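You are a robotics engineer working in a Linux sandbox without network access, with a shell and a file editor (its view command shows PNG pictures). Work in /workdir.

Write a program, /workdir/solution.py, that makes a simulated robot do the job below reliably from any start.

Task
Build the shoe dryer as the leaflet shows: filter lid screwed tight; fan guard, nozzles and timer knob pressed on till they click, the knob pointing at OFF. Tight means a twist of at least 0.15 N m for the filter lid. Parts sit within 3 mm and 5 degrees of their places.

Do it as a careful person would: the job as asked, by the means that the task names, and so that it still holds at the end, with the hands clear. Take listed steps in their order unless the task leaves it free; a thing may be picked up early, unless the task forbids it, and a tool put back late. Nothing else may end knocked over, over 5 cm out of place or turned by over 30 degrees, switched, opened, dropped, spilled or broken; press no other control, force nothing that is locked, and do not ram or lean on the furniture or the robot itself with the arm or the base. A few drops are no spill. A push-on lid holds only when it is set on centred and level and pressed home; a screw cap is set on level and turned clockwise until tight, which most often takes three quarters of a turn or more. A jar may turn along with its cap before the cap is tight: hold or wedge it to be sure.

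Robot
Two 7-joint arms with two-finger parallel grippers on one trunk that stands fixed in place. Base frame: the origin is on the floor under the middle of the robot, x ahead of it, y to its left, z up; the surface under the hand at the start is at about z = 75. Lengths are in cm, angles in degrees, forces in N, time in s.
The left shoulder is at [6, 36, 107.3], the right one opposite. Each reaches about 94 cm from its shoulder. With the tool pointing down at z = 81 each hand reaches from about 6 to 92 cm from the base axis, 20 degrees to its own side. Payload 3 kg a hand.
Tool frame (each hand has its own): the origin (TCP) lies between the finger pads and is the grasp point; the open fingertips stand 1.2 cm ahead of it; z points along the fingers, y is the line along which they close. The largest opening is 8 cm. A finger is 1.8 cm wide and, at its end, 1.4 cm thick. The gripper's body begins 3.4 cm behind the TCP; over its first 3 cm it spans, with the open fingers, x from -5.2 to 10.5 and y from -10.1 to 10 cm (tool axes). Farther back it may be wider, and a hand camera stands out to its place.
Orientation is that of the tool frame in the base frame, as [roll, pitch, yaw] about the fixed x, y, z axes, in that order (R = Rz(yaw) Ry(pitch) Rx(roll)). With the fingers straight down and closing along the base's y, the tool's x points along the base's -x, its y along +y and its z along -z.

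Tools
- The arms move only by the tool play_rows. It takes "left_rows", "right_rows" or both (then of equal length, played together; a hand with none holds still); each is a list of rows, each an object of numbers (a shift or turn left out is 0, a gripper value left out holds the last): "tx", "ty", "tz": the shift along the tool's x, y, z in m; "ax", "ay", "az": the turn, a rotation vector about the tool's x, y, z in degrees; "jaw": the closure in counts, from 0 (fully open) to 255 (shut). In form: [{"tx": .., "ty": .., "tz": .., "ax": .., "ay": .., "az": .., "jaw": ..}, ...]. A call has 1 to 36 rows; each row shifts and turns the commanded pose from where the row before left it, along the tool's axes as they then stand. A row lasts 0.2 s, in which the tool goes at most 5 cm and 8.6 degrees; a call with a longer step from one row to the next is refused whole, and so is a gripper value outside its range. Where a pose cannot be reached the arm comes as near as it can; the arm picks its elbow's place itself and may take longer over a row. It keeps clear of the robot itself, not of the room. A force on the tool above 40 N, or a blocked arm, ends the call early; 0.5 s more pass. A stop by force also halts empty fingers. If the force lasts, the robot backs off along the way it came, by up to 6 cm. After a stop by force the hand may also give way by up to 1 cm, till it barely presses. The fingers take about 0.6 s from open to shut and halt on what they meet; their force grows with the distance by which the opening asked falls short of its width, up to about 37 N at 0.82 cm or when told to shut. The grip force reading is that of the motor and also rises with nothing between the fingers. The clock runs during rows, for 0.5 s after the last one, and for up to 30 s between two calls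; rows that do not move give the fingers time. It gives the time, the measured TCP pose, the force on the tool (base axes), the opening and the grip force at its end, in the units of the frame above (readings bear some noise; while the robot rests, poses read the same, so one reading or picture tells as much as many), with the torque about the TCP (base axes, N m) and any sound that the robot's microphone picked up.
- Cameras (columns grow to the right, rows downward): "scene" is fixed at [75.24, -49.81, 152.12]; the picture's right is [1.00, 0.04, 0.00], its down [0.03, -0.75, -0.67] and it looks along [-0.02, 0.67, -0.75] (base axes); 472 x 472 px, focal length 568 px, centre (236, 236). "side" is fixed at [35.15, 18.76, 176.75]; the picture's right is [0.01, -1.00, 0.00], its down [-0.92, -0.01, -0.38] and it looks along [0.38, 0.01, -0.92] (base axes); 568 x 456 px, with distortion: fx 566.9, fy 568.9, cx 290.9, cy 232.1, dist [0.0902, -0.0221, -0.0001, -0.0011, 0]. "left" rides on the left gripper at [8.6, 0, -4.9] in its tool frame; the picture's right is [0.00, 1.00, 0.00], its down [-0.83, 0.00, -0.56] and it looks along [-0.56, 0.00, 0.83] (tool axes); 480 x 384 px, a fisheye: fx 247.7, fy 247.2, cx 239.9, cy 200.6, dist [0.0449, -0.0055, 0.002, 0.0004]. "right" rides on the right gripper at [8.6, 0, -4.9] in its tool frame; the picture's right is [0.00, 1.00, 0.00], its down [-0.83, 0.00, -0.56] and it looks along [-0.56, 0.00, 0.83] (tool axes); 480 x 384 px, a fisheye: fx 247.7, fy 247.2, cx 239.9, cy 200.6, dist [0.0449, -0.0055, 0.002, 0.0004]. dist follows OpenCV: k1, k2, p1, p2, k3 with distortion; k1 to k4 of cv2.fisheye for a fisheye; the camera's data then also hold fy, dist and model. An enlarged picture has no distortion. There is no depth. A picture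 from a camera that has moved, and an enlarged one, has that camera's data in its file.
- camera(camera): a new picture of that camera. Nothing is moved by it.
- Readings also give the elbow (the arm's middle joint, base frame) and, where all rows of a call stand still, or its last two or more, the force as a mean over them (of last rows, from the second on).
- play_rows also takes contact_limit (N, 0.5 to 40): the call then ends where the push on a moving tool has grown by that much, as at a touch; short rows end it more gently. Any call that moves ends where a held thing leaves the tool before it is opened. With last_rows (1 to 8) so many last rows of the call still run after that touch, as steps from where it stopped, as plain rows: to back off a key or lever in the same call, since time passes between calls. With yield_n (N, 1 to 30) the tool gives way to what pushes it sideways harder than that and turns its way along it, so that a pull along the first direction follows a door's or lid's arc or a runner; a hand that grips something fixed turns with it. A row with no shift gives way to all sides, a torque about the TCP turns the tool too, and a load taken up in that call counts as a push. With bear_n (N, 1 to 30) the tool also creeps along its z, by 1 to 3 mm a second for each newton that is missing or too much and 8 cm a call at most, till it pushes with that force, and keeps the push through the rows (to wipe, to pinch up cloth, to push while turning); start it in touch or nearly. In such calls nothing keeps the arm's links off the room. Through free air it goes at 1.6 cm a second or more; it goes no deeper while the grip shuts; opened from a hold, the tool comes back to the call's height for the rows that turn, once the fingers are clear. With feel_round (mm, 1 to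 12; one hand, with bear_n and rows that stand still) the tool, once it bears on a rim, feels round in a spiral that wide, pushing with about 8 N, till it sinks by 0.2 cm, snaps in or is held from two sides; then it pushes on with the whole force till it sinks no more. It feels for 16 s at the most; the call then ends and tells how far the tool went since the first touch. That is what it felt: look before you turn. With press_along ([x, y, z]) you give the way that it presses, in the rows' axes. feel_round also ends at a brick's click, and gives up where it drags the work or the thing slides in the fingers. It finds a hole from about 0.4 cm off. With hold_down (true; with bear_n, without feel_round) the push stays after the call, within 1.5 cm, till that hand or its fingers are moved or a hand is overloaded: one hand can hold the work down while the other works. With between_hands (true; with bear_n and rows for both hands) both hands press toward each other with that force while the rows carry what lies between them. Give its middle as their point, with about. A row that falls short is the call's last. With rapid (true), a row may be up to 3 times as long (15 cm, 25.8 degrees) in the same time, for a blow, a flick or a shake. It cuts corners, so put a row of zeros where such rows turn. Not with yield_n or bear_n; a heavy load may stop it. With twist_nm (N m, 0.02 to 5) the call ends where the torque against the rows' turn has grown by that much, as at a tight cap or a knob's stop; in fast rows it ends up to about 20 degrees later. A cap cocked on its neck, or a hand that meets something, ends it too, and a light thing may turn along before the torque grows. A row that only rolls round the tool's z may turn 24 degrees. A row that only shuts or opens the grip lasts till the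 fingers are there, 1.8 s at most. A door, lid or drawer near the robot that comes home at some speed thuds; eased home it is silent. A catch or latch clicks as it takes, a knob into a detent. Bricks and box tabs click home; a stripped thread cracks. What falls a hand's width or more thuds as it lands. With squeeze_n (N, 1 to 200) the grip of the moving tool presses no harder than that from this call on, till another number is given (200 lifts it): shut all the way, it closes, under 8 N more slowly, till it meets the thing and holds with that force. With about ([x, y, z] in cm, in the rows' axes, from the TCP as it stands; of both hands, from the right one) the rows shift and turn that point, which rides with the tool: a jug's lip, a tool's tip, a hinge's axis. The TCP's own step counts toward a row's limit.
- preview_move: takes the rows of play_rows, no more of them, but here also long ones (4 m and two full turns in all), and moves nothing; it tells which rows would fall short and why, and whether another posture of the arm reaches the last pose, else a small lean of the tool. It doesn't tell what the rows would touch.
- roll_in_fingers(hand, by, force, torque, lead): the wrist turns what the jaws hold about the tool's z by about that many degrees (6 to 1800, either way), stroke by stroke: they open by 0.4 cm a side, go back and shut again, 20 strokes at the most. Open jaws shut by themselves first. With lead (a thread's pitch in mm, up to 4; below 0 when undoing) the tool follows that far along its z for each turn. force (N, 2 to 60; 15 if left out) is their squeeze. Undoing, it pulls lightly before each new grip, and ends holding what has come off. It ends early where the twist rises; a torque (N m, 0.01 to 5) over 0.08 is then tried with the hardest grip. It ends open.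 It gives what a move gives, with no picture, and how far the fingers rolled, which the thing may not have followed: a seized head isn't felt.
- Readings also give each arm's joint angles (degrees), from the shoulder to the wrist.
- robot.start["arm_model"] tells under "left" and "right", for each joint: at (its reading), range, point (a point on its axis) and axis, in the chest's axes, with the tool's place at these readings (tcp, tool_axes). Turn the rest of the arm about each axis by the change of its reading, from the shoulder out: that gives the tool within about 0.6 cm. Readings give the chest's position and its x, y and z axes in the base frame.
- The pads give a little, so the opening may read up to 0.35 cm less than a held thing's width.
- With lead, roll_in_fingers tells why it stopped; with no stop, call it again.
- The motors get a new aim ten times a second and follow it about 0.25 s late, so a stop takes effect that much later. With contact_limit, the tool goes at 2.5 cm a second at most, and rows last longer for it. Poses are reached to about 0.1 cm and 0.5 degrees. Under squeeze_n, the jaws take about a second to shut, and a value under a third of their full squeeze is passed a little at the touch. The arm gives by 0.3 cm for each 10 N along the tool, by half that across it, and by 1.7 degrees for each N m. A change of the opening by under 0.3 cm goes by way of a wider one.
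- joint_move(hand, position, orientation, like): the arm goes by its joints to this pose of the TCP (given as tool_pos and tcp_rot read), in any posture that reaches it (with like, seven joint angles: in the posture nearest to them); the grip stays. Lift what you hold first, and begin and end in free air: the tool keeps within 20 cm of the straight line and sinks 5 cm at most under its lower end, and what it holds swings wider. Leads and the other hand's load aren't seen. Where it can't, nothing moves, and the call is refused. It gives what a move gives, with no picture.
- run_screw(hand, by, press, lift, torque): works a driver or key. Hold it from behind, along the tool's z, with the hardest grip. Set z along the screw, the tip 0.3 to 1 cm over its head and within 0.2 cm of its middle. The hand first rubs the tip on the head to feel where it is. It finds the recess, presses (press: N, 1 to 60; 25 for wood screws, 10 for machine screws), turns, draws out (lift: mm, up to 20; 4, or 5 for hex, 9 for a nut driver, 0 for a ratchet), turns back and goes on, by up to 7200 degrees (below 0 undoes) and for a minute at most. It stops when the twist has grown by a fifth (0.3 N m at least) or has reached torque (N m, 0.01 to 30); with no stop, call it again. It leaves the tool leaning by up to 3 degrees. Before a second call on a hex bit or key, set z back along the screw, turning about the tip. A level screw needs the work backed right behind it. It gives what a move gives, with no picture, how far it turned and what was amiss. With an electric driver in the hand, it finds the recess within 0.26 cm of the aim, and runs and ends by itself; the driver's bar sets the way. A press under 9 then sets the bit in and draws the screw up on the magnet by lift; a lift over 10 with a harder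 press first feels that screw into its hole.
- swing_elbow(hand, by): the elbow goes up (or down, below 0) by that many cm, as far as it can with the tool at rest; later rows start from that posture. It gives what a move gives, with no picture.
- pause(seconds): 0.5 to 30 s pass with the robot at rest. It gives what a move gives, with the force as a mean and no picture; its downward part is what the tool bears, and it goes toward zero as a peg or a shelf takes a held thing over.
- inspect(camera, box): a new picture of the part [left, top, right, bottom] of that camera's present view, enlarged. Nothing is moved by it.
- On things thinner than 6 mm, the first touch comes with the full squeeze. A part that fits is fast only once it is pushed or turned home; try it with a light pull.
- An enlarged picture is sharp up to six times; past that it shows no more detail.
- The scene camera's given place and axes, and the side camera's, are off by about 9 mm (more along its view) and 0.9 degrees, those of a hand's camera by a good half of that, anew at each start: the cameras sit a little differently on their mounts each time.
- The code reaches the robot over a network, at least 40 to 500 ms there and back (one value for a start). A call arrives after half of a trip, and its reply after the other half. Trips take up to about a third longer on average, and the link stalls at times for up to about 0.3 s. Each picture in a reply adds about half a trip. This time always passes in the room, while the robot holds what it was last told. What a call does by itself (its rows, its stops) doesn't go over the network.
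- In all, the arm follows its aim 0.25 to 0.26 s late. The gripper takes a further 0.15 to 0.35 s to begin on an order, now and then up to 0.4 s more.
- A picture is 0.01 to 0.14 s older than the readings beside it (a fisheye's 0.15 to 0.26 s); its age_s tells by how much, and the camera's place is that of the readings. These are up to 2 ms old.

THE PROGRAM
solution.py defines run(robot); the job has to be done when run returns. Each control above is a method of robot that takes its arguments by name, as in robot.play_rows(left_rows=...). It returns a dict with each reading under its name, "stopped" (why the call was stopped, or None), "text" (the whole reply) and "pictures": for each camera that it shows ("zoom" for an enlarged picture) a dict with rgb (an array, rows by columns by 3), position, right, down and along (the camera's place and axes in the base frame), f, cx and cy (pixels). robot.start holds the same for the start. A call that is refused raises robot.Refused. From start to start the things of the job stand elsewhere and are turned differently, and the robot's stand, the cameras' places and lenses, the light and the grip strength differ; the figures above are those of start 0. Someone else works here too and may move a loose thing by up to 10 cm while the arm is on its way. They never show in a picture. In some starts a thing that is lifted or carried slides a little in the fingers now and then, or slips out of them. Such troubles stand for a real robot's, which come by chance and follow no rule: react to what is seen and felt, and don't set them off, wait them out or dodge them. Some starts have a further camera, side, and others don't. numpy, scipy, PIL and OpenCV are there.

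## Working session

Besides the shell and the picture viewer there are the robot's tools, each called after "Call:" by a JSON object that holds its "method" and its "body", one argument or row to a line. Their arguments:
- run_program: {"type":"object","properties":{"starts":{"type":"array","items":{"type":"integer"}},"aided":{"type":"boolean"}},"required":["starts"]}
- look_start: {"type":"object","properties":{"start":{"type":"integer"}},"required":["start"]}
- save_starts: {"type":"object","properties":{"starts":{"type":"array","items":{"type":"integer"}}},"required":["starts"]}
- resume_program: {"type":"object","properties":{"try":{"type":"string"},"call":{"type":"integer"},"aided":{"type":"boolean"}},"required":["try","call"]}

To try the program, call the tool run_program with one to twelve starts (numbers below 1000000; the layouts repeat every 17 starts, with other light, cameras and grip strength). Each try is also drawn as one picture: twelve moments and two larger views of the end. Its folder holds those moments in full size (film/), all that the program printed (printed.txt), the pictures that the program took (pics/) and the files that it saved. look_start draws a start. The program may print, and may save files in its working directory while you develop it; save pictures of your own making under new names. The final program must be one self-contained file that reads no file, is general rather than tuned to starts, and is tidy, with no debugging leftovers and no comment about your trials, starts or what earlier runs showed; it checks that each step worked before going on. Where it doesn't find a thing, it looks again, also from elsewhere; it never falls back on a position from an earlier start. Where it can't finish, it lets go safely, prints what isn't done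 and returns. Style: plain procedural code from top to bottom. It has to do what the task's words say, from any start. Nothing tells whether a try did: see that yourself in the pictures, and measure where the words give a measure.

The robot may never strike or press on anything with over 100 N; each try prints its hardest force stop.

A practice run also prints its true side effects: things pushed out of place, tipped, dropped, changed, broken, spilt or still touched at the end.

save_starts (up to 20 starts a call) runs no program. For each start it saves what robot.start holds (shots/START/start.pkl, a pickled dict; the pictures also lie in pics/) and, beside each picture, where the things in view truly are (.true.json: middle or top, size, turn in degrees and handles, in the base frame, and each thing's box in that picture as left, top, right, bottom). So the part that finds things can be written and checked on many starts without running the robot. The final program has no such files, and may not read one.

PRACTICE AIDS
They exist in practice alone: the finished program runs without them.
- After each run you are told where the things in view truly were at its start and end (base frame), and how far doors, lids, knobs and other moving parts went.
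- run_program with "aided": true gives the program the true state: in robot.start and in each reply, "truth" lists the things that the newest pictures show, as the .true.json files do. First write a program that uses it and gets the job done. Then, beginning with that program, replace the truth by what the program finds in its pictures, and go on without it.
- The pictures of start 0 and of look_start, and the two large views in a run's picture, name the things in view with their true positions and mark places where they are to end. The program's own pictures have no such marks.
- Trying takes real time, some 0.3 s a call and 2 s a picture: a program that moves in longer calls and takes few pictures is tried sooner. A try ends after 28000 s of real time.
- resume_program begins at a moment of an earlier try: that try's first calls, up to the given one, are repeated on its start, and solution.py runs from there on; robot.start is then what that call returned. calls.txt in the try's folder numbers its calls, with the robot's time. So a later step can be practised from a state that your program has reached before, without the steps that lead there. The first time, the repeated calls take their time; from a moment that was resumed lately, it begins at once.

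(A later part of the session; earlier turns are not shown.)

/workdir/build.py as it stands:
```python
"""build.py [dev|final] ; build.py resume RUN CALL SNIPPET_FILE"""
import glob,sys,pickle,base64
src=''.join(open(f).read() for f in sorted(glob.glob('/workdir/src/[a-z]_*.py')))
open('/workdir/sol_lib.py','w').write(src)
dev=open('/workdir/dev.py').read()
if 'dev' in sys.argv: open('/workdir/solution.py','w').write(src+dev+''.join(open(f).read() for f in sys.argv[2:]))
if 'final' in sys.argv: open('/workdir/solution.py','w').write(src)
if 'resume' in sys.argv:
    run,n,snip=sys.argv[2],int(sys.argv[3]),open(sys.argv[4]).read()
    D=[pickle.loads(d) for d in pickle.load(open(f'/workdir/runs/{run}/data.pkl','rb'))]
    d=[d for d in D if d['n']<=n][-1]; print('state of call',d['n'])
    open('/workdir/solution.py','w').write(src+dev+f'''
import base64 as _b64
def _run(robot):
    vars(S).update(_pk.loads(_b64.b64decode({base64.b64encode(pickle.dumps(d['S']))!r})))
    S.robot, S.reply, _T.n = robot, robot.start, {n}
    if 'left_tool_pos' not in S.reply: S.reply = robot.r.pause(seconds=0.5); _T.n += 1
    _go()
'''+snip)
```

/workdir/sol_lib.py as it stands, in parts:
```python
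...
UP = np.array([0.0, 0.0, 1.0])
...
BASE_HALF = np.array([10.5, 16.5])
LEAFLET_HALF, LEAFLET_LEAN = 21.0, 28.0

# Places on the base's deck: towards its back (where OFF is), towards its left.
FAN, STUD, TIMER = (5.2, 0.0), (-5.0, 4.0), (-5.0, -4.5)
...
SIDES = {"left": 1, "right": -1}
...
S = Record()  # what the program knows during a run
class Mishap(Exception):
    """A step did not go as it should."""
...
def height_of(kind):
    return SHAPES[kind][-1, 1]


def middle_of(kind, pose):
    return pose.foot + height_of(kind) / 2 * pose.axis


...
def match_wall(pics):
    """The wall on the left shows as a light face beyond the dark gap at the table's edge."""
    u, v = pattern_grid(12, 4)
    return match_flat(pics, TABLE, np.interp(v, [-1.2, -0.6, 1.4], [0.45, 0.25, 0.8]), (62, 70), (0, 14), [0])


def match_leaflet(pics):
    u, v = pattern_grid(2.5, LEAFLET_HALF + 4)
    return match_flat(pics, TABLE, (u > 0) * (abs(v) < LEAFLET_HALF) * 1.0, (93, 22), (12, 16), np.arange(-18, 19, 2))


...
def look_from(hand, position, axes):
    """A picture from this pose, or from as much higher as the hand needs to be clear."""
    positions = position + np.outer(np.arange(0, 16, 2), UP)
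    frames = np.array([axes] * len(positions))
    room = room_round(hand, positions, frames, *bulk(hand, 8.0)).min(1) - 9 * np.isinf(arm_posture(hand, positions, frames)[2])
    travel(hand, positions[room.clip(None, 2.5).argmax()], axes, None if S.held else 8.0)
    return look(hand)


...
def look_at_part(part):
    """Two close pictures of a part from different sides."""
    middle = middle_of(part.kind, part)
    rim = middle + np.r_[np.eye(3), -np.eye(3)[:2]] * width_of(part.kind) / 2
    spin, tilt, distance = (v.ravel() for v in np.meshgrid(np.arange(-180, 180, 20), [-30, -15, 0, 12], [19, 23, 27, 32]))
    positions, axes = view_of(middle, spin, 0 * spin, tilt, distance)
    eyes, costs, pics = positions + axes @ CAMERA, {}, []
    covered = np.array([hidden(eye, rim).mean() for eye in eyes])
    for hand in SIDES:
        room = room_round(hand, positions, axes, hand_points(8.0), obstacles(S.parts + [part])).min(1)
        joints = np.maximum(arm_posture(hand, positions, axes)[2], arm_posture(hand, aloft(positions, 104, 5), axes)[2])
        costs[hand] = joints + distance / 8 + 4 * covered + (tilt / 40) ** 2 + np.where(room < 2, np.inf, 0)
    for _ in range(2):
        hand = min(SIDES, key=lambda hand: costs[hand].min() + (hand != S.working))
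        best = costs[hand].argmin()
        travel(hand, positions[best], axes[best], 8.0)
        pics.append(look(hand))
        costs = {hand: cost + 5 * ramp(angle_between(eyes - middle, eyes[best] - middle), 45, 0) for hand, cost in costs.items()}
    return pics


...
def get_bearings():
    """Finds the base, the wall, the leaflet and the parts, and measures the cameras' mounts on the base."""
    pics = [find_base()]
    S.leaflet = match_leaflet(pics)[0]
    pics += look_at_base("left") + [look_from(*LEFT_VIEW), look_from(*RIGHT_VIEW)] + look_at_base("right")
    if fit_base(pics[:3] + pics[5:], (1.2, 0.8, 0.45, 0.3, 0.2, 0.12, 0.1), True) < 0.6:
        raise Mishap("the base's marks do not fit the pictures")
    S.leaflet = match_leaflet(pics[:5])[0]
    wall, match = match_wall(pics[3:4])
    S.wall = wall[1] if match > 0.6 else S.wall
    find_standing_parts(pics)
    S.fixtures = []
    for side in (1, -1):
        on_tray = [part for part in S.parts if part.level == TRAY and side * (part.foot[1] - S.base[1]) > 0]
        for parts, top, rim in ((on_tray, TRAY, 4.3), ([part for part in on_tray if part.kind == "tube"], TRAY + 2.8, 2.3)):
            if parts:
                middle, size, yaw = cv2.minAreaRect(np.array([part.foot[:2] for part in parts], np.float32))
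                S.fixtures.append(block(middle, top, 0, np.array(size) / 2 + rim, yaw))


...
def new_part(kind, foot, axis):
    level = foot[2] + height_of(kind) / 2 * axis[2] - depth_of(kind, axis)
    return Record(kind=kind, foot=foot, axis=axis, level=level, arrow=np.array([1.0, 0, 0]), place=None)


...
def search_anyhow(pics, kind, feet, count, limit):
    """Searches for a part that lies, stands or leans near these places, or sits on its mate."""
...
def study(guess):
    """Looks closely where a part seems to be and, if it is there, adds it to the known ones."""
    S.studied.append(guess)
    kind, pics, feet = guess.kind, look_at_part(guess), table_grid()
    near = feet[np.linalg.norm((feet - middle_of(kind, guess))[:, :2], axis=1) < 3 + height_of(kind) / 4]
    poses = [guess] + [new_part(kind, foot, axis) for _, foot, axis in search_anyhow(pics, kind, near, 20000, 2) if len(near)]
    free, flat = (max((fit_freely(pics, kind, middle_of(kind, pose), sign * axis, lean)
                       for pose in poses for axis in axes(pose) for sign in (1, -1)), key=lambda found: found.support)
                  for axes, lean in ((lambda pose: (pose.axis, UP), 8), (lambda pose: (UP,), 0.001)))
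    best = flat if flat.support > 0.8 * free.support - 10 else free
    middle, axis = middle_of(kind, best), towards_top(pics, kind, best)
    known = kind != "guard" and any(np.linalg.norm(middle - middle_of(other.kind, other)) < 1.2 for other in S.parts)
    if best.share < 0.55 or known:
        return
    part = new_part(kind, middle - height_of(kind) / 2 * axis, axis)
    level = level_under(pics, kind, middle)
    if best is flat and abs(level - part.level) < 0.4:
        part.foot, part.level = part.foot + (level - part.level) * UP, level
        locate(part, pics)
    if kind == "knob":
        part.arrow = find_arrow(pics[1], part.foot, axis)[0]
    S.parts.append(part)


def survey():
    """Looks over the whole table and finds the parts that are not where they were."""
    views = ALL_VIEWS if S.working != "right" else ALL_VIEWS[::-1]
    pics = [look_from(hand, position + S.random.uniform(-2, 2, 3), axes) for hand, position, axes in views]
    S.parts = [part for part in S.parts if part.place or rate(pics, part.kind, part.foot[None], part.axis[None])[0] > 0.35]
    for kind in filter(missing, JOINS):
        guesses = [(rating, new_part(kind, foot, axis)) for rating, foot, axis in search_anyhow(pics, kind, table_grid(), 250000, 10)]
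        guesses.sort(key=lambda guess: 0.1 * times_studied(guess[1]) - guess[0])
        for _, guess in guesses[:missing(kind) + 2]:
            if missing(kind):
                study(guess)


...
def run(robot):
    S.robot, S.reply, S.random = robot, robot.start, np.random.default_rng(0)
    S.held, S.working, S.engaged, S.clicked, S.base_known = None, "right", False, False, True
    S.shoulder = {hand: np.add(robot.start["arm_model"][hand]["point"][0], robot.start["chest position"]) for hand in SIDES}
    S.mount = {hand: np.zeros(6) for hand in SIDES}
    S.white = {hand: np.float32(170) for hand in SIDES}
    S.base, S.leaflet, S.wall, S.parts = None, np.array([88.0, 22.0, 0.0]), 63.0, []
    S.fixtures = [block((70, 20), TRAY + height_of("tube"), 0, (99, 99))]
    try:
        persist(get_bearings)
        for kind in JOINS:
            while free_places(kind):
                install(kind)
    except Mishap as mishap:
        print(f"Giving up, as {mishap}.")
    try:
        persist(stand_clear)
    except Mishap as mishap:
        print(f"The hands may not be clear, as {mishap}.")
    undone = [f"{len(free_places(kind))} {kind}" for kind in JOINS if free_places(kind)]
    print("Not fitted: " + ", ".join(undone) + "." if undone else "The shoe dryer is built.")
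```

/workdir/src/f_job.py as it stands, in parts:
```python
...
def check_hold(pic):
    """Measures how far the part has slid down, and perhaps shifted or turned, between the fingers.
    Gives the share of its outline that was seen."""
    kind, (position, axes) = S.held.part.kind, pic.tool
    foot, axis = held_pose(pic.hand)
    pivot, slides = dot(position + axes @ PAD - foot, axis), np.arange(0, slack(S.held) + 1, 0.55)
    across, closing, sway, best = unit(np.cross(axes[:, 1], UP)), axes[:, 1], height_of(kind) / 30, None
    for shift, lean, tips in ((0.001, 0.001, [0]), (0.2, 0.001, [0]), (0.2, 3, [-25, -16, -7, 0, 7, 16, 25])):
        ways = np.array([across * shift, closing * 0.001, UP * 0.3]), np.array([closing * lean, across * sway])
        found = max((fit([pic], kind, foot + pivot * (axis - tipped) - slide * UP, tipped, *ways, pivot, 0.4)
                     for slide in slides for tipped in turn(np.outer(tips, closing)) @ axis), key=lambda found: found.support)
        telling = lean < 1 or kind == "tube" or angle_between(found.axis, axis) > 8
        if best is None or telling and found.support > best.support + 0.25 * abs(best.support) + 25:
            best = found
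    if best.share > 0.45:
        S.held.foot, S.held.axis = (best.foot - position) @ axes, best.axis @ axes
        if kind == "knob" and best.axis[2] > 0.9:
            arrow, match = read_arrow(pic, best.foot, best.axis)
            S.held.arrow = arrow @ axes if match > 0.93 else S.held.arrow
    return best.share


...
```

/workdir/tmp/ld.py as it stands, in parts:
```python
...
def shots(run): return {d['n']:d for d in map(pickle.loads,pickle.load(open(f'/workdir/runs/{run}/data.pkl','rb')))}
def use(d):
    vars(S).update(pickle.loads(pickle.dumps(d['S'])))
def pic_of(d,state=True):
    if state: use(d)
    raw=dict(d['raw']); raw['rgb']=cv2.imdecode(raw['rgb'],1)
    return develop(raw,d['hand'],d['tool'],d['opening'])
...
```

```bash
cd /workdir; sed -i 's/np.arange(0, slack(S.held) + 1, 0.55)/np.arange(0, min(height_of(kind), slack(S.held) + 1.2), 0.55)/' src/f_job.py; python3 build.py dev; for d in runs/0{08,09,10,11,19}_start*; do grep -m1 FOUND $d/log.txt 2>/dev/null | sed -e "s/\['.*missing/missing/" -e "s|^|$d |"; done; cd tmp; cat > x3.py <<'E'
from ld import *
for s in range(100,112):
    D=shots(f'019_start{s}'); ns=sorted(D)[:8]; use(D[ns[7]]); parts=S.parts; S.parts=[]
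    pics=[pic_of(D[n],False) for n in ns[:7]]
    print(s,match_leaflet(pics[:1]),match_leaflet(pics[:5]),match_wall(pics[3:4]))
E
OMP_NUM_THREADS=1 python3 x3.py
```

```text
runs/009_start0   48.0 #31 FOUND base [76.64 19.14  0.65] leaflet [95.14 13.63 -6.  ] wall 64.9 ['co 78.8 -4.5 75.5', 'no 70.8 -5.5 75.5', 'no 72.0 -14.6 75.5', 'co 79.9 -13.6 75.5', 'no 62.0 45.0 75.5', 'co 70.1 45.0 75.5', 'wh 55.2 45.0 75.5', 'co 70.1 54.2 75.5', 'no 62.0 54.2 75.5', 'fi 64.0 -6.3 75.5', 'li 65.0 -15.4 75.5', 'kn 86.0 -1.5 75.5', 'tu 87.6 -14.3 75.5', 'gu 55.1 54.2 75.5', 'tu 86.9 -8.1 75.5', 'tu 77.3 49.6 75.5', 'tu 77.5 55.8 75.5']
runs/009_start3   42.7 #31 FOUND base [69.96 21.75  2.47] leaflet [ 92.57  25.77 -12.  ] wall 65.2 ['co 71.4 -3.1 75.5', 'no 66.7 48.2 75.5', 'no 64.4 -13.2 75.5', 'no 63.3 -4.1 75.5', 'co 74.8 47.9 75.5', 'wh 59.9 48.4 75.5', 'co 72.5 -12.3 75.5', 'no 67.1 57.4 75.5', 'co 75.1 57.1 75.5', 'fi 56.5 -4.9 75.5', 'kn 78.6 -0.3 75.5', 'gu 60.2 57.6 75.5', 'li 57.6 -14.1 75.5', 'tu 79.4 -6.8 75.5', 'tu 82.3 52.0 75.5', 'tu 80.1 -13.0 75.5', 'tu 82.6 58.4 75.5']
runs/009_start5   37.1 #31 FOUND base [77.57 23.67  0.79] leaflet [93.79  7.92  2.  ] wall 64.9 ['co 70.1 -3.2 75.5', 'no 62.1 -3.6 75.5', 'no 62.4 -12.8 75.5', 'no 69.5 47.7 75.5', 'co 77.5 47.6 75.5', 'no 69.8 57.0 75.5', 'wh 62.6 47.9 75.5', 'co 77.8 56.8 75.5', 'co 70.5 -12.4 75.5', 'kn 77.6 -0.9 75.5', 'gu 62.8 57.1 75.5', 'tu 78.0 -7.6 75.5', 'tu 78.2 -13.8 75.5', 'fi 55.2 -3.9 75.5', 'tu 85.0 52.0 75.5', 'li 55.4 -13.2 75.5', 'tu 85.3 58.2 75.5']
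runs/010_start17   36.7 #32 FOUND base [76.61 19.17  0.52] leaflet [95.23 14.53 -6.  ] wall 64.9 ['wh 55.1 45.1 75.5', 'no 70.8 -5.4 75.5', 'co 70.0 45.0 75.5', 'no 71.9 -14.6 75.5', 'no 62.0 45.1 75.5', 'co 78.7 -4.4 75.5', 'co 70.1 54.2 75.5', 'no 62.0 54.2 75.5', 'co 79.9 -13.6 75.5', 'fi 63.9 -6.3 75.5', 'kn 86.0 -1.6 75.5', 'li 65.0 -15.5 75.5', 'gu 55.1 54.2 75.5', 'tu 87.5 -14.3 75.5', 'tu 77.5 49.5 75.5', 'tu 86.7 -8.1 75.5', 'tu 77.6 55.8 75.5']
runs/010_start18   41.7 #31 FOUND base [74.88 20.01 -2.69] leaflet [95.06 22.52  6.  ] wall 64.9 ['no 70.1 -13.0 75.5', 'no 70.8 -3.8 75.5', 'no 66.6 46.3 75.5', 'wh 59.8 46.8 75.5', 'co 78.8 -4.4 75.5', 'co 74.7 45.7 75.5', 'co 78.2 -13.6 75.5', 'co 75.4 54.8 75.5', 'no 67.4 55.4 75.5', 'fi 63.8 -3.3 75.5', 'li 63.1 -12.4 75.5', 'gu 60.5 55.9 75.5', 'kn 86.4 -2.9 75.5', 'tu 82.4 49.6 75.5', 'tu 85.5 -15.7 75.5', 'tu 86.0 -9.5 75.5', 'tu 83.0 55.8 75.5']
runs/010_start21   43.0 #32 FOUND base [74.52 25.73  0.32] leaflet [89.05 21.37 -4.  ] wall 70.0 ['no 67.1 2.2 75.5', 'no 68.2 53.1 75.5', 'co 75.2 2.3 75.5', 'no 68.2 62.3 75.5', 'co 76.2 53.2 75.5', 'no 67.1 -7.0 75.5', 'co 76.2 62.4 75.5', 'co 75.3 -7.0 75.5', 'wh 61.3 53.1 75.5', 'fi 60.2 2.1 75.5', 'li 60.2 -7.1 75.5', 'gu 61.2 62.3 75.5', 'tu 82.6 -2.3 75.5', 'tu 82.7 -8.5 75.5', 'kn 82.6 4.3 75.5', 'tu 83.6 57.8 75.5', 'tu 83.6 64.0 75.5']
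runs/010_start31   47.4 #32 FOUND base [ 76.18  21.51 -11.01] leaflet [92.07 12.43 -2.  ] wall 64.9 ['no 68.5 -5.0 75.5', 'no 67.7 45.8 75.5', 'co 75.7 45.7 75.5', 'co 76.5 -5.3 75.5', 'no 68.1 -14.1 75.5', 'no 67.9 55.1 75.5', 'co 75.9 54.9 75.5', 'wh 60.8 46.0 75.5', 'co 76.2 -14.5 75.5', 'fi 61.6 -4.6 75.5', 'gu 60.9 55.2 75.5', 'kn 84.1 -3.7 75.5', 'li 61.1 -13.9 75.5', 'tu 83.7 -10.2 75.5', 'tu 83.2 50.1 75.5', 'tu 83.4 -16.5 75.5', 'tu 83.4 56.4 75.5']
runs/011_start40   34.5 #31 FOUND base [ 74.08  20.47 -13.03] leaflet [95.92 31.83  4.  ] wall 64.9 ['no 70.6 -4.9 75.5', 'no 69.8 -14.1 75.5', 'wh 61.8 45.1 75.5', 'no 68.7 45.5 75.5', 'co 78.6 -5.6 75.5', 'co 76.7 46.0 75.5', 'co 76.3 55.2 75.5', 'co 77.8 -14.8 75.5', 'no 68.2 54.7 75.5', 'fi 63.7 -4.3 75.5', 'gu 61.3 54.3 75.5', 'li 62.8 -13.5 75.5', 'tu 83.9 51.0 75.5', 'kn 86.2 -4.3 75.5', 'tu 85.7 -10.9 75.5', 'tu 83.6 57.2 75.5', 'tu 85.1 -17.1 75.5']
runs/011_start41   42.3 #33 FOUND base [71.86 21.84  4.38] leaflet [91.44  9.36  8.  ] wall 64.9 ['no 64.5 -4.7 75.5', 'no 67.2 46.6 75.5', 'no 64.8 -13.8 75.5', 'wh 60.3 46.9 75.5', 'co 72.6 -4.3 75.5', 'co 75.2 46.4 75.5', 'no 67.5 55.8 75.5', 'co 75.6 55.6 75.5', 'fi 57.6 -4.9 75.5', 'co 73.0 -13.5 75.5', 'gu 60.7 56.0 75.5', 'kn 80.1 -2.1 75.5', 'tu 80.2 -8.6 75.5', 'li 57.9 -14.1 75.5', 'tu 82.9 50.6 75.5', 'tu 83.1 56.9 75.5', 'tu 80.5 -14.8 75.5']
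runs/011_start42   39.3 #32 FOUND base [77.47 21.36  0.46] leaflet [94.66 28.43  4.  ] wall 64.9 ['no 71.8 -6.3 75.5', 'no 72.0 -15.5 75.5', 'co 79.8 -6.1 75.5', 'no 68.4 43.9 75.5', 'co 76.5 44.0 75.5', 'no 68.3 53.1 75.5', 'wh 61.6 43.8 75.5', 'co 76.3 53.2 75.5', 'co 80.0 -15.3 75.5', 'fi 64.8 -6.4 75.5', 'li 65.0 -15.7 75.5', 'gu 61.5 53.0 75.5', 'kn 87.3 -3.9 75.5', 'tu 87.4 -10.5 75.5', 'tu 83.8 48.7 75.5', 'tu 87.5 -16.8 75.5', 'tu 83.7 54.9 75.5']
runs/011_start43   50.7 #33 FOUND base [74.73 22.56  4.06] leaflet [93.3 31.6  0. ] wall 64.9 ['co 74.2 -4.8 75.5', 'no 72.4 47.3 75.5', 'no 66.2 -4.0 75.5', 'no 65.3 -13.1 75.5', 'no 72.1 56.4 75.5', 'co 80.4 47.5 75.5', 'wh 65.5 47.0 75.5', 'co 73.3 -13.9 75.5', 'co 80.2 56.8 75.5', 'li 58.4 -12.6 75.5', 'kn 81.8 -3.5 75.5', 'fi 59.3 -3.4 75.5', 'gu 65.2 56.2 75.5', 'tu 81.2 -10.0 75.5', 'tu 80.7 -16.2 75.5', 'tu 87.7 52.3 75.5', 'tu 87.6 58.5 75.5']
runs/011_start44   37.4 #33 FOUND base [64.77 24.7   0.05] leaflet [91.24 34.21  4.  ] wall 70.0 ['no 71.1 -7.1 75.5', 'no 71.1 2.1 75.5', 'no 65.0 51.4 75.5', 'co 73.0 50.5 75.5', 'wh 58.2 52.4 75.5', 'fi 64.1 2.1 75.5', 'no 66.2 60.6 75.5', 'co 79.1 2.1 75.5', 'co 74.2 59.6 75.5', 'co 79.2 -7.1 75.5', 'li 64.2 -7.2 75.5', 'tu 86.6 -2.5 75.5', 'gu 59.3 61.5 75.5', 'kn 86.6 4.1 75.5', 'tu 86.8 -8.6 75.5', 'tu 81.0 54.0 75.5', 'tu 81.8 60.2 75.5']
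runs/011_start45   40.7 #34 FOUND base [78.76 22.58 -1.77] leaflet [96.61 13.12  2.  ] wall 64.9 ['co 75.8 -4.9 75.5', 'no 67.7 -4.9 75.5', 'no 71.2 47.8 75.5', 'co 79.2 47.5 75.5', 'no 67.7 -14.1 75.5', 'wh 64.3 48.1 75.5', 'no 71.6 57.0 75.5', 'fi 60.9 -4.9 75.5', 'co 75.8 -14.1 75.5', 'co 79.7 56.7 75.5', 'kn 83.3 -2.9 75.5', 'li 60.8 -14.1 75.5', 'tu 83.2 -9.6 75.5', 'gu 64.7 57.3 75.5', 'tu 86.8 51.7 75.5', 'tu 83.2 -15.7 75.5', 'tu 87.2 57.9 75.5']
runs/011_start46   43.8 #33 FOUND base [77.07 21.76 -7.  ] leaflet [93.39 11.4  -6.  ] wall 65.2 ['co 75.0 -6.3 75.5', 'co 80.3 47.2 75.5', 'no 67.0 -6.0 75.5', 'no 72.3 47.9 75.5', 'wh 65.4 48.5 75.5', 'fi 60.2 -5.7 75.5', 'no 66.7 -15.2 75.5', 'co 81.2 56.4 75.5', 'no 73.1 57.1 75.5', 'co 74.7 -15.5 75.5', 'li 59.7 -14.9 75.5', 'kn 82.6 -4.7 75.5', 'gu 66.2 57.6 75.5', 'tu 82.3 -11.3 75.5', 'tu 88.1 51.1 75.5', 'tu 82.1 -17.5 75.5', 'tu 88.7 57.3 75.5']
runs/011_start47   43.9 #34 FOUND base [69.93 23.16 -2.67] leaflet [91.52 13.68 -4.  ] wall 65.2 ['no 65.4 -11.3 75.5', 'no 64.6 -2.3 75.5', 'no 64.6 48.5 75.5', 'co 72.6 -1.5 75.5', 'co 72.6 48.3 75.5', 'no 65.0 57.7 75.5', 'co 73.5 -10.7 75.5', 'co 73.0 57.4 75.5', 'wh 57.8 48.8 75.5', 'fi 57.7 -2.9 75.5', 'kn 79.9 1.2 75.5', 'gu 58.1 58.0 75.5', 'li 58.5 -12.1 75.5', 'tu 80.5 -5.3 75.5', 'tu 80.2 52.5 75.5', 'tu 81.1 -11.5 75.5', 'tu 80.5 58.7 75.5']
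runs/011_start49   36.5 #32 FOUND base [74.35 22.09 11.16] leaflet [92.1 17.8  0. ] wall 64.9 ['co 74.3 -3.0 75.5', 'co 74.9 -12.2 75.5', 'no 70.3 47.9 75.5', 'co 78.3 48.4 75.5', 'no 66.3 -3.5 75.5', 'no 66.8 -12.7 75.5', 'wh 63.4 47.7 75.5', 'co 78.0 57.6 75.5', 'no 69.9 57.2 75.5', 'fi 59.4 -3.9 75.5', 'kn 81.6 -0.5 75.5', 'li 60.0 -13.1 75.5', 'gu 63.0 56.8 75.5', 'tu 82.1 -7.1 75.5', 'tu 82.5 -13.3 75.5', 'tu 85.5 53.2 75.5', 'tu 85.3 59.4 75.5']
runs/011_start50   39.4 #33 FOUND base [70.09 22.44 -5.97] leaflet [94.3  14.32 -6.  ] wall 65.2 ['co 72.1 -5.0 75.5', 'no 64.1 -4.3 75.5', 'co 76.8 47.8 75.5', 'no 68.8 48.3 75.5', 'wh 61.9 48.7 75.5', 'no 63.2 -13.4 75.5', 'co 71.3 -14.2 75.5', 'co 77.4 56.9 75.5', 'fi 57.3 -3.7 75.5', 'no 69.4 57.5 75.5', 'kn 79.8 -3.7 75.5', 'gu 62.5 57.9 75.5', 'li 56.3 -12.8 75.5', 'tu 79.1 -10.2 75.5', 'tu 84.5 51.8 75.5', 'tu 85.0 58.0 75.5', 'tu 78.6 -16.4 75.5']
runs/011_start53   45.6 #32 FOUND base [72.2  27.08 -7.04] leaflet [90.26 38.01 -2.  ] wall 70.0 ['no 68.9 1.1 75.5', 'no 69.6 -8.0 75.5', 'co 77.0 1.7 75.5', 'no 66.9 51.4 75.5', 'co 74.9 52.1 75.5', 'co 77.6 -7.5 75.5', 'no 66.1 60.6 75.5', 'co 74.1 61.3 75.5', 'wh 60.0 50.9 75.5', 'fi 62.1 0.6 75.5', 'li 62.7 -8.6 75.5', 'gu 59.2 60.0 75.5', 'kn 84.3 4.3 75.5', 'tu 81.9 57.4 75.5', 'tu 81.4 63.5 75.5', 'tu 85.2 -8.5 75.5', 'tu 84.8 -2.3 75.5']
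runs/011_start54   41.3 #32 FOUND base [69.94 21.71  2.37] leaflet [ 93.95  32.23 -12.  ] wall 65.2 ['co 71.3 -3.2 75.5', 'no 63.3 -4.1 75.5', 'no 64.4 -13.2 75.5', 'no 66.7 48.1 75.5', 'co 72.4 -12.3 75.5', 'co 74.7 47.9 75.5', 'wh 59.8 48.4 75.5', 'no 67.1 57.3 75.5', 'co 75.1 57.1 75.5', 'fi 56.5 -4.9 75.5', 'kn 78.5 -0.3 75.5', 'li 57.6 -14.1 75.5', 'gu 60.2 57.6 75.5', 'tu 82.4 52.1 75.5', 'tu 79.3 -6.9 75.5', 'tu 80.0 -13.0 75.5', 'tu 82.7 58.4 75.5']
runs/019_start100   44.0 #33 FOUND base [74.32 22.02 11.18] leaflet [91.93 18.36  2.  ] wall 64.9 missing []
runs/019_start101   39.2 #34 FOUND base [70.02 22.33 -5.89] leaflet [94.34 14.62 -6.  ] wall 65.2 missing []
runs/019_start102   40.6 #33 FOUND base [76.69 19.23  0.7 ] leaflet [95.19 14.63 -4.  ] wall 64.9 missing []
runs/019_start103   43.1 #32 FOUND base [74.85 19.98 -2.67] leaflet [96.11 15.39  6.  ] wall 64.9 missing []
runs/019_start104   37.1 #32 FOUND base [72.14 27.08 -7.04] leaflet [90.26 38.01 -2.  ] wall 70.0 missing []
runs/019_start105   49.2 #32 FOUND base [69.99 21.73  2.58] leaflet [ 92.57  25.77 -12.  ] wall 65.2 missing []
runs/019_start106   45.0 #32 FOUND base [74.4  25.8   0.36] leaflet [88.71 20.8  -4.  ] wall 70.0 missing []
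runs/019_start107   40.4 #33 FOUND base [77.53 23.71  0.76] leaflet [93.49  7.91  2.  ] wall 65.2 missing []
runs/019_start108   49.1 #33 FOUND base [ 74.08  20.41 -12.99] leaflet [95.92 31.83  4.  ] wall 64.9 missing []
runs/019_start109   45.1 #33 FOUND base [71.94 21.82  4.18] leaflet [91.44  9.36  8.  ] wall 64.9 missing []
runs/019_start110   44.0 #33 FOUND base [77.48 21.41  0.34] leaflet [94.6  27.76  2.  ] wall 64.9 missing []
runs/019_start111   40.4 #33 FOUND base [74.8  22.57  4.07] leaflet [93.3 32.8  0. ] wall 64.9 missing []
100 (array([91.92, 18.66,  2.  ]), np.float32(0.86937904)) (array([91.93, 18.36,  2.  ]), np.float32(0.87326676)) (array([62. , 64.9,  0. ]), np.float32(0.8966651))
101 (array([94.07, 14.95, -6.  ]), np.float32(0.8916592)) (array([94.34, 14.62, -6.  ]), np.float32(0.90582776)) (array([62. , 65.2,  0. ]), np.float32(0.85822266))
102 (array([95.02, 12.24, -4.  ]), np.float32(0.84730655)) (array([95.19, 14.63, -4.  ]), np.float32(0.8705193)) (array([62. , 64.9,  0. ]), np.float32(0.9368647))
103 (array([95.78, 15.66,  6.  ]), np.float32(0.71773195)) (array([96.11, 15.39,  6.  ]), np.float32(0.7175175)) (array([62. , 64.9,  0. ]), np.float32(0.96096826))
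104 (array([89.96, 38.02, -2.  ]), np.float32(0.8047515)) (array([90.26, 38.01, -2.  ]), np.float32(0.8488988)) (array([62., 70.,  0.]), np.float32(0.93169177))
105 (array([ 92.22,  25.54, -12.  ]), np.float32(0.8121754)) (array([ 92.57,  25.77, -12.  ]), np.float32(0.827425)) (array([62. , 65.2,  0. ]), np.float32(0.91197854))
106 (array([88.75, 21.4 , -4.  ]), np.float32(0.5584023)) (array([88.71, 20.8 , -4.  ]), np.float32(0.64858806)) (array([62., 70.,  0.]), np.float32(0.8897461))
107 (array([93.47,  8.51,  2.  ]), np.float32(0.8394014)) (array([93.49,  7.91,  2.  ]), np.float32(0.8420843)) (array([62. , 65.2,  0. ]), np.float32(0.89564884))
108 (array([95.92, 31.83,  4.  ]), np.float32(0.8499489)) (array([95.92, 31.83,  4.  ]), np.float32(0.88241285)) (array([62. , 64.9,  0. ]), np.float32(0.95130384))
109 (array([91.49,  9.06,  8.  ]), np.float32(0.8752474)) (array([91.44,  9.36,  8.  ]), np.float32(0.86735606)) (array([62. , 64.9,  0. ]), np.float32(0.9085731))
110 (array([94.6 , 27.76,  2.  ]), np.float32(0.84474367)) (array([94.6 , 27.76,  2.  ]), np.float32(0.881005)) (array([62. , 64.9,  0. ]), np.float32(0.9461371))
111 (array([93.3, 33.4,  0. ]), np.float32(0.8266361)) (array([93.3, 33.1,  0. ]), np.float32(0.8203502)) (array([62. , 64.9,  0. ]), np.float32(0.9069713))
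```

```bash
cd /workdir; python3 - <<'E'
def sub(p,pairs):
    s=open(p).read()
    for a,b in pairs:
        assert s.count(a)==1,(p,a,s.count(a))
        s=s.replace(a,b)
    open(p,'w').write(s)
sub('src/e_find.py',[
('''    """A picture from this pose, or from as much higher as the hand needs to be clear."""
    positions = position + np.outer(np.arange(0, 16, 2), UP)
''','''    """A picture from near this pose, each time a little elsewhere, and as high as the hand needs to be clear."""
    positions = position + S.random.uniform(-2, 2, 3) + np.outer(np.arange(0, 16, 2), UP)
'''),
('pics = [look_from(hand, position + S.random.uniform(-2, 2, 3), axes) for hand, position, axes in views]','pics = [look_from(*view) for view in views]'),
('''    """Two close pictures of a part from different sides."""''','''    """Two close pictures of a part from different sides, or none if no camera gets near it."""'''),
('''    for _ in range(2):
        hand = min(SIDES''','''    while len(pics) < 2 and np.isfinite(list(costs.values())).any():
        hand = min(SIDES'''),
('''    S.leaflet = match_leaflet(pics[:5])[0]
    wall, match = match_wall(pics[3:4])
    S.wall = wall[1] if match > 0.6 else S.wall
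''','''    (leaflet, leaflet_match), (wall, wall_match) = match_leaflet(pics[:5]), match_wall(pics[3:4])
    if min(leaflet_match, wall_match) < 0.4:
        raise Mishap("the leaflet or the wall is not in sight")
    S.leaflet, S.wall = leaflet, wall[1]
'''),
('''    near = feet[np.linalg.norm((feet - middle_of(kind, guess))[:, :2], axis=1) < 3 + height_of(kind) / 4]
    poses = [guess] + [new_part(kind, foot, axis) for _, foot, axis in search_anyhow(pics, kind, near, 20000, 2) if len(near)]
''','''    if not pics:
        return
    distance = np.linalg.norm((feet - middle_of(kind, guess))[:, :2], axis=1)
    near = feet[distance < distance.min() + 3 + height_of(kind) / 4]
    poses = [guess] + [new_part(kind, foot, axis) for _, foot, axis in search_anyhow(pics, kind, near, 20000, 2)]
'''),
])
sub('src/a_const.py',[
('''LEAFLET_HALF, LEAFLET_LEAN = 21.0, 28.0
''','''LEAFLET_HALF, LEAFLET_LEAN = 21.0, 28.0
CLEAR_AHEAD, CLEAR_LEFT = 88.0, 63.0  # the arms keep within these till the leaflet and the wall are seen
''')])
sub('src/f_job.py',[('np.array([88.0, 22.0, 0.0]), 63.0, []','np.array([CLEAR_AHEAD, 22.0, 0.0]), CLEAR_LEFT, []')])
E
python3 build.py dev; awk 'length>120 {print FILENAME":"FNR": "length}' src/*.py | wc -l;  awk 'length>120 {print FILENAME":"FNR": "$0}' src/*.py; python3 -m pyflakes sol_lib.py 2>&1 | head
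```

```text
33
src/b_vision.py:180:     merit = (here >= before) * (here > after) * ramp(here, 0.015, 0.2) * suits * (1 - 0.3 * (shifts / (reach + step)) ** 2)
src/b_vision.py:270:         rating[np.linalg.norm(middles - middles[best] - np.outer(along, axes[best]), axis=1) < width_of(kind) / 2 + 1] = 0
src/c_plan.py:47:                         wrist + bulge - 23 * forearm, wrist + 4.4 * offset, flange, flange + 4 * finger, flange + 8 * finger], 1)
src/c_plan.py:49:     possible = ((reach[:, 0] < 70.8) & (twist < 70) & (angle_between(forearm, finger) > 10) & (roll > -195) & (roll < 107)
src/c_plan.py:96:     blocks = [block(leaflet, 104, 0, (15, LEAFLET_HALF + 2), S.leaflet[2], LEAFLET_LEAN), block((70, S.wall + 50), 300, 0, (99, 50))]
src/c_plan.py:149:     cost = np.max([arm_posture(hand, at, axes)[2] for at in (positions, positions + rise * UP, aloft(positions, 101, 5))], 0)
src/c_plan.py:187:     axes, tilt, roll, grip, sideways, skew, inward = (v[usable] for v in (axes, tilt, roll, grip, sideways, skew, inward))
src/c_plan.py:202:     return [Record(cost=cost[i], hand=hand, part=part, middle=middle_of(kind, part), position=positions[i], axes=axes[i],
src/c_plan.py:272:             key = id(goal), pick.hand, *np.r_[hold.foot, hold.axis * 3, hold.arrow * 9 * (goal.arrow is not None)].round(1)
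src/c_plan.py:296:             picks = [pick for hand in SIDES for shift in shifts for pick in pick_options(hand, part, rolls, shift, square)]
src/c_plan.py:307:     plan = best_transfer(picks, [goal], min(easiest.cost, DETOUR) + DETOUR + 1.5 + len(S.tried) / 2) or plan_aside(easiest.part)
src/d_move.py:25:     return np.array(S.reply[hand + "_tool_pos"]), Rotation.from_euler("xyz", S.reply[hand + "_tcp_rot"], degrees=True).as_matrix()
src/d_move.py:53:     return start[0] + np.outer(share, end[0] - start[0]), tool_axes(lean + np.outer(share, last_lean - lean), spin + share * sweep)
src/d_move.py:117:                 routes.append([leg(a, b, 2.0, way) for a, b, way in stages if a is first or np.linalg.norm(a[0] - b[0]) > 0.5])
src/e_find.py:24:     raw = call("inspect", camera=pic.hand, box=[float(v) for v in np.r_[middle - half, middle + half]])["pictures"]["zoom"]
src/e_find.py:38:     room = room_round(hand, positions, frames, *bulk(hand, 8.0)).min(1) - 9 * np.isinf(arm_posture(hand, positions, frames)[2])
src/e_find.py:53:     spin, tilt, distance = (v.ravel() for v in np.meshgrid(np.arange(-180, 180, 20), [-30, -15, 0, 12], [19, 23, 27, 32]))
src/e_find.py:66:         costs = {hand: cost + 5 * ramp(angle_between(eyes - middle, eyes[best] - middle), 45, 0) for hand, cost in costs.items()}
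src/e_find.py:104:         for parts, top, rim in ((on_tray, TRAY, 4.3), ([part for part in on_tray if part.kind == "tube"], TRAY + 2.8, 2.3)):
src/e_find.py:184:     feet = np.stack(np.meshgrid(np.arange(38, 102, 0.4), np.arange(-22, S.wall - 1, 0.4), [TRAY - 0.2]), -1).reshape(-1, 3)
src/e_find.py:193:         for _, foot, _ in search(pics, kind, feet + height_of(kind) / 2 * UP, np.tile(UP, (len(feet), 1)), missing(kind) + 4):
src/e_find.py:199:         clash = any(np.linalg.norm((part.foot - other.foot)[:2]) < (width_of(part.kind) + width_of(other.kind)) / 2 - 0.5
src/e_find.py:219:     seated = [on_deck(place, JOINS[kind].seat + height_of(kind) / 2 + rise) for place in free_places(kind) for rise in (0, 0.6)]
src/e_find.py:220:     return search(pics, kind, np.vstack([middles[free], *seated]), np.vstack([axes[free], *[UP] * len(seated)]), limit, 5)
src/e_find.py:224:     return [place for place in JOINS[kind].places if not any((part.kind, part.place) == (kind, place) for part in S.parts)]
src/e_find.py:234:     return sum(other.kind == guess.kind and np.linalg.norm(middle_of(other.kind, other) - middle_of(guess.kind, guess)) < 3
src/e_find.py:269:     S.parts = [part for part in S.parts if part.place or rate(pics, part.kind, part.foot[None], part.axis[None])[0] > 0.35]
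src/e_find.py:271:         guesses = [(rating, new_part(kind, foot, axis)) for rating, foot, axis in search_anyhow(pics, kind, table_grid(), 250000, 10)]
src/f_job.py:49:     pivot, slides = dot(position + axes @ PAD - foot, axis), np.arange(0, min(height_of(kind), slack(S.held) + 1.2), 0.55)
src/f_job.py:54:                      for slide in slides for tipped in turn(np.outer(tips, closing)) @ axis), key=lambda found: found.support)
src/f_job.py:212:         costs = [place_option(hand, S.held, spot).cost + abs(spot.leans[0] - polar) / 20 + (spot.leans[0] == polar) for spot in spots]
src/f_job.py:225:             if part.kind == kind != "lid" and not JOINS[kind].clicks and part.axis[2] > 0.99 and np.linalg.norm(part.foot - seat) < 0.4:
src/f_job.py:274:     S.shoulder = {hand: np.add(robot.start["arm_model"][hand]["point"][0], robot.start["chest position"]) for hand in SIDES}
python3.13: No module named pyflakes
```

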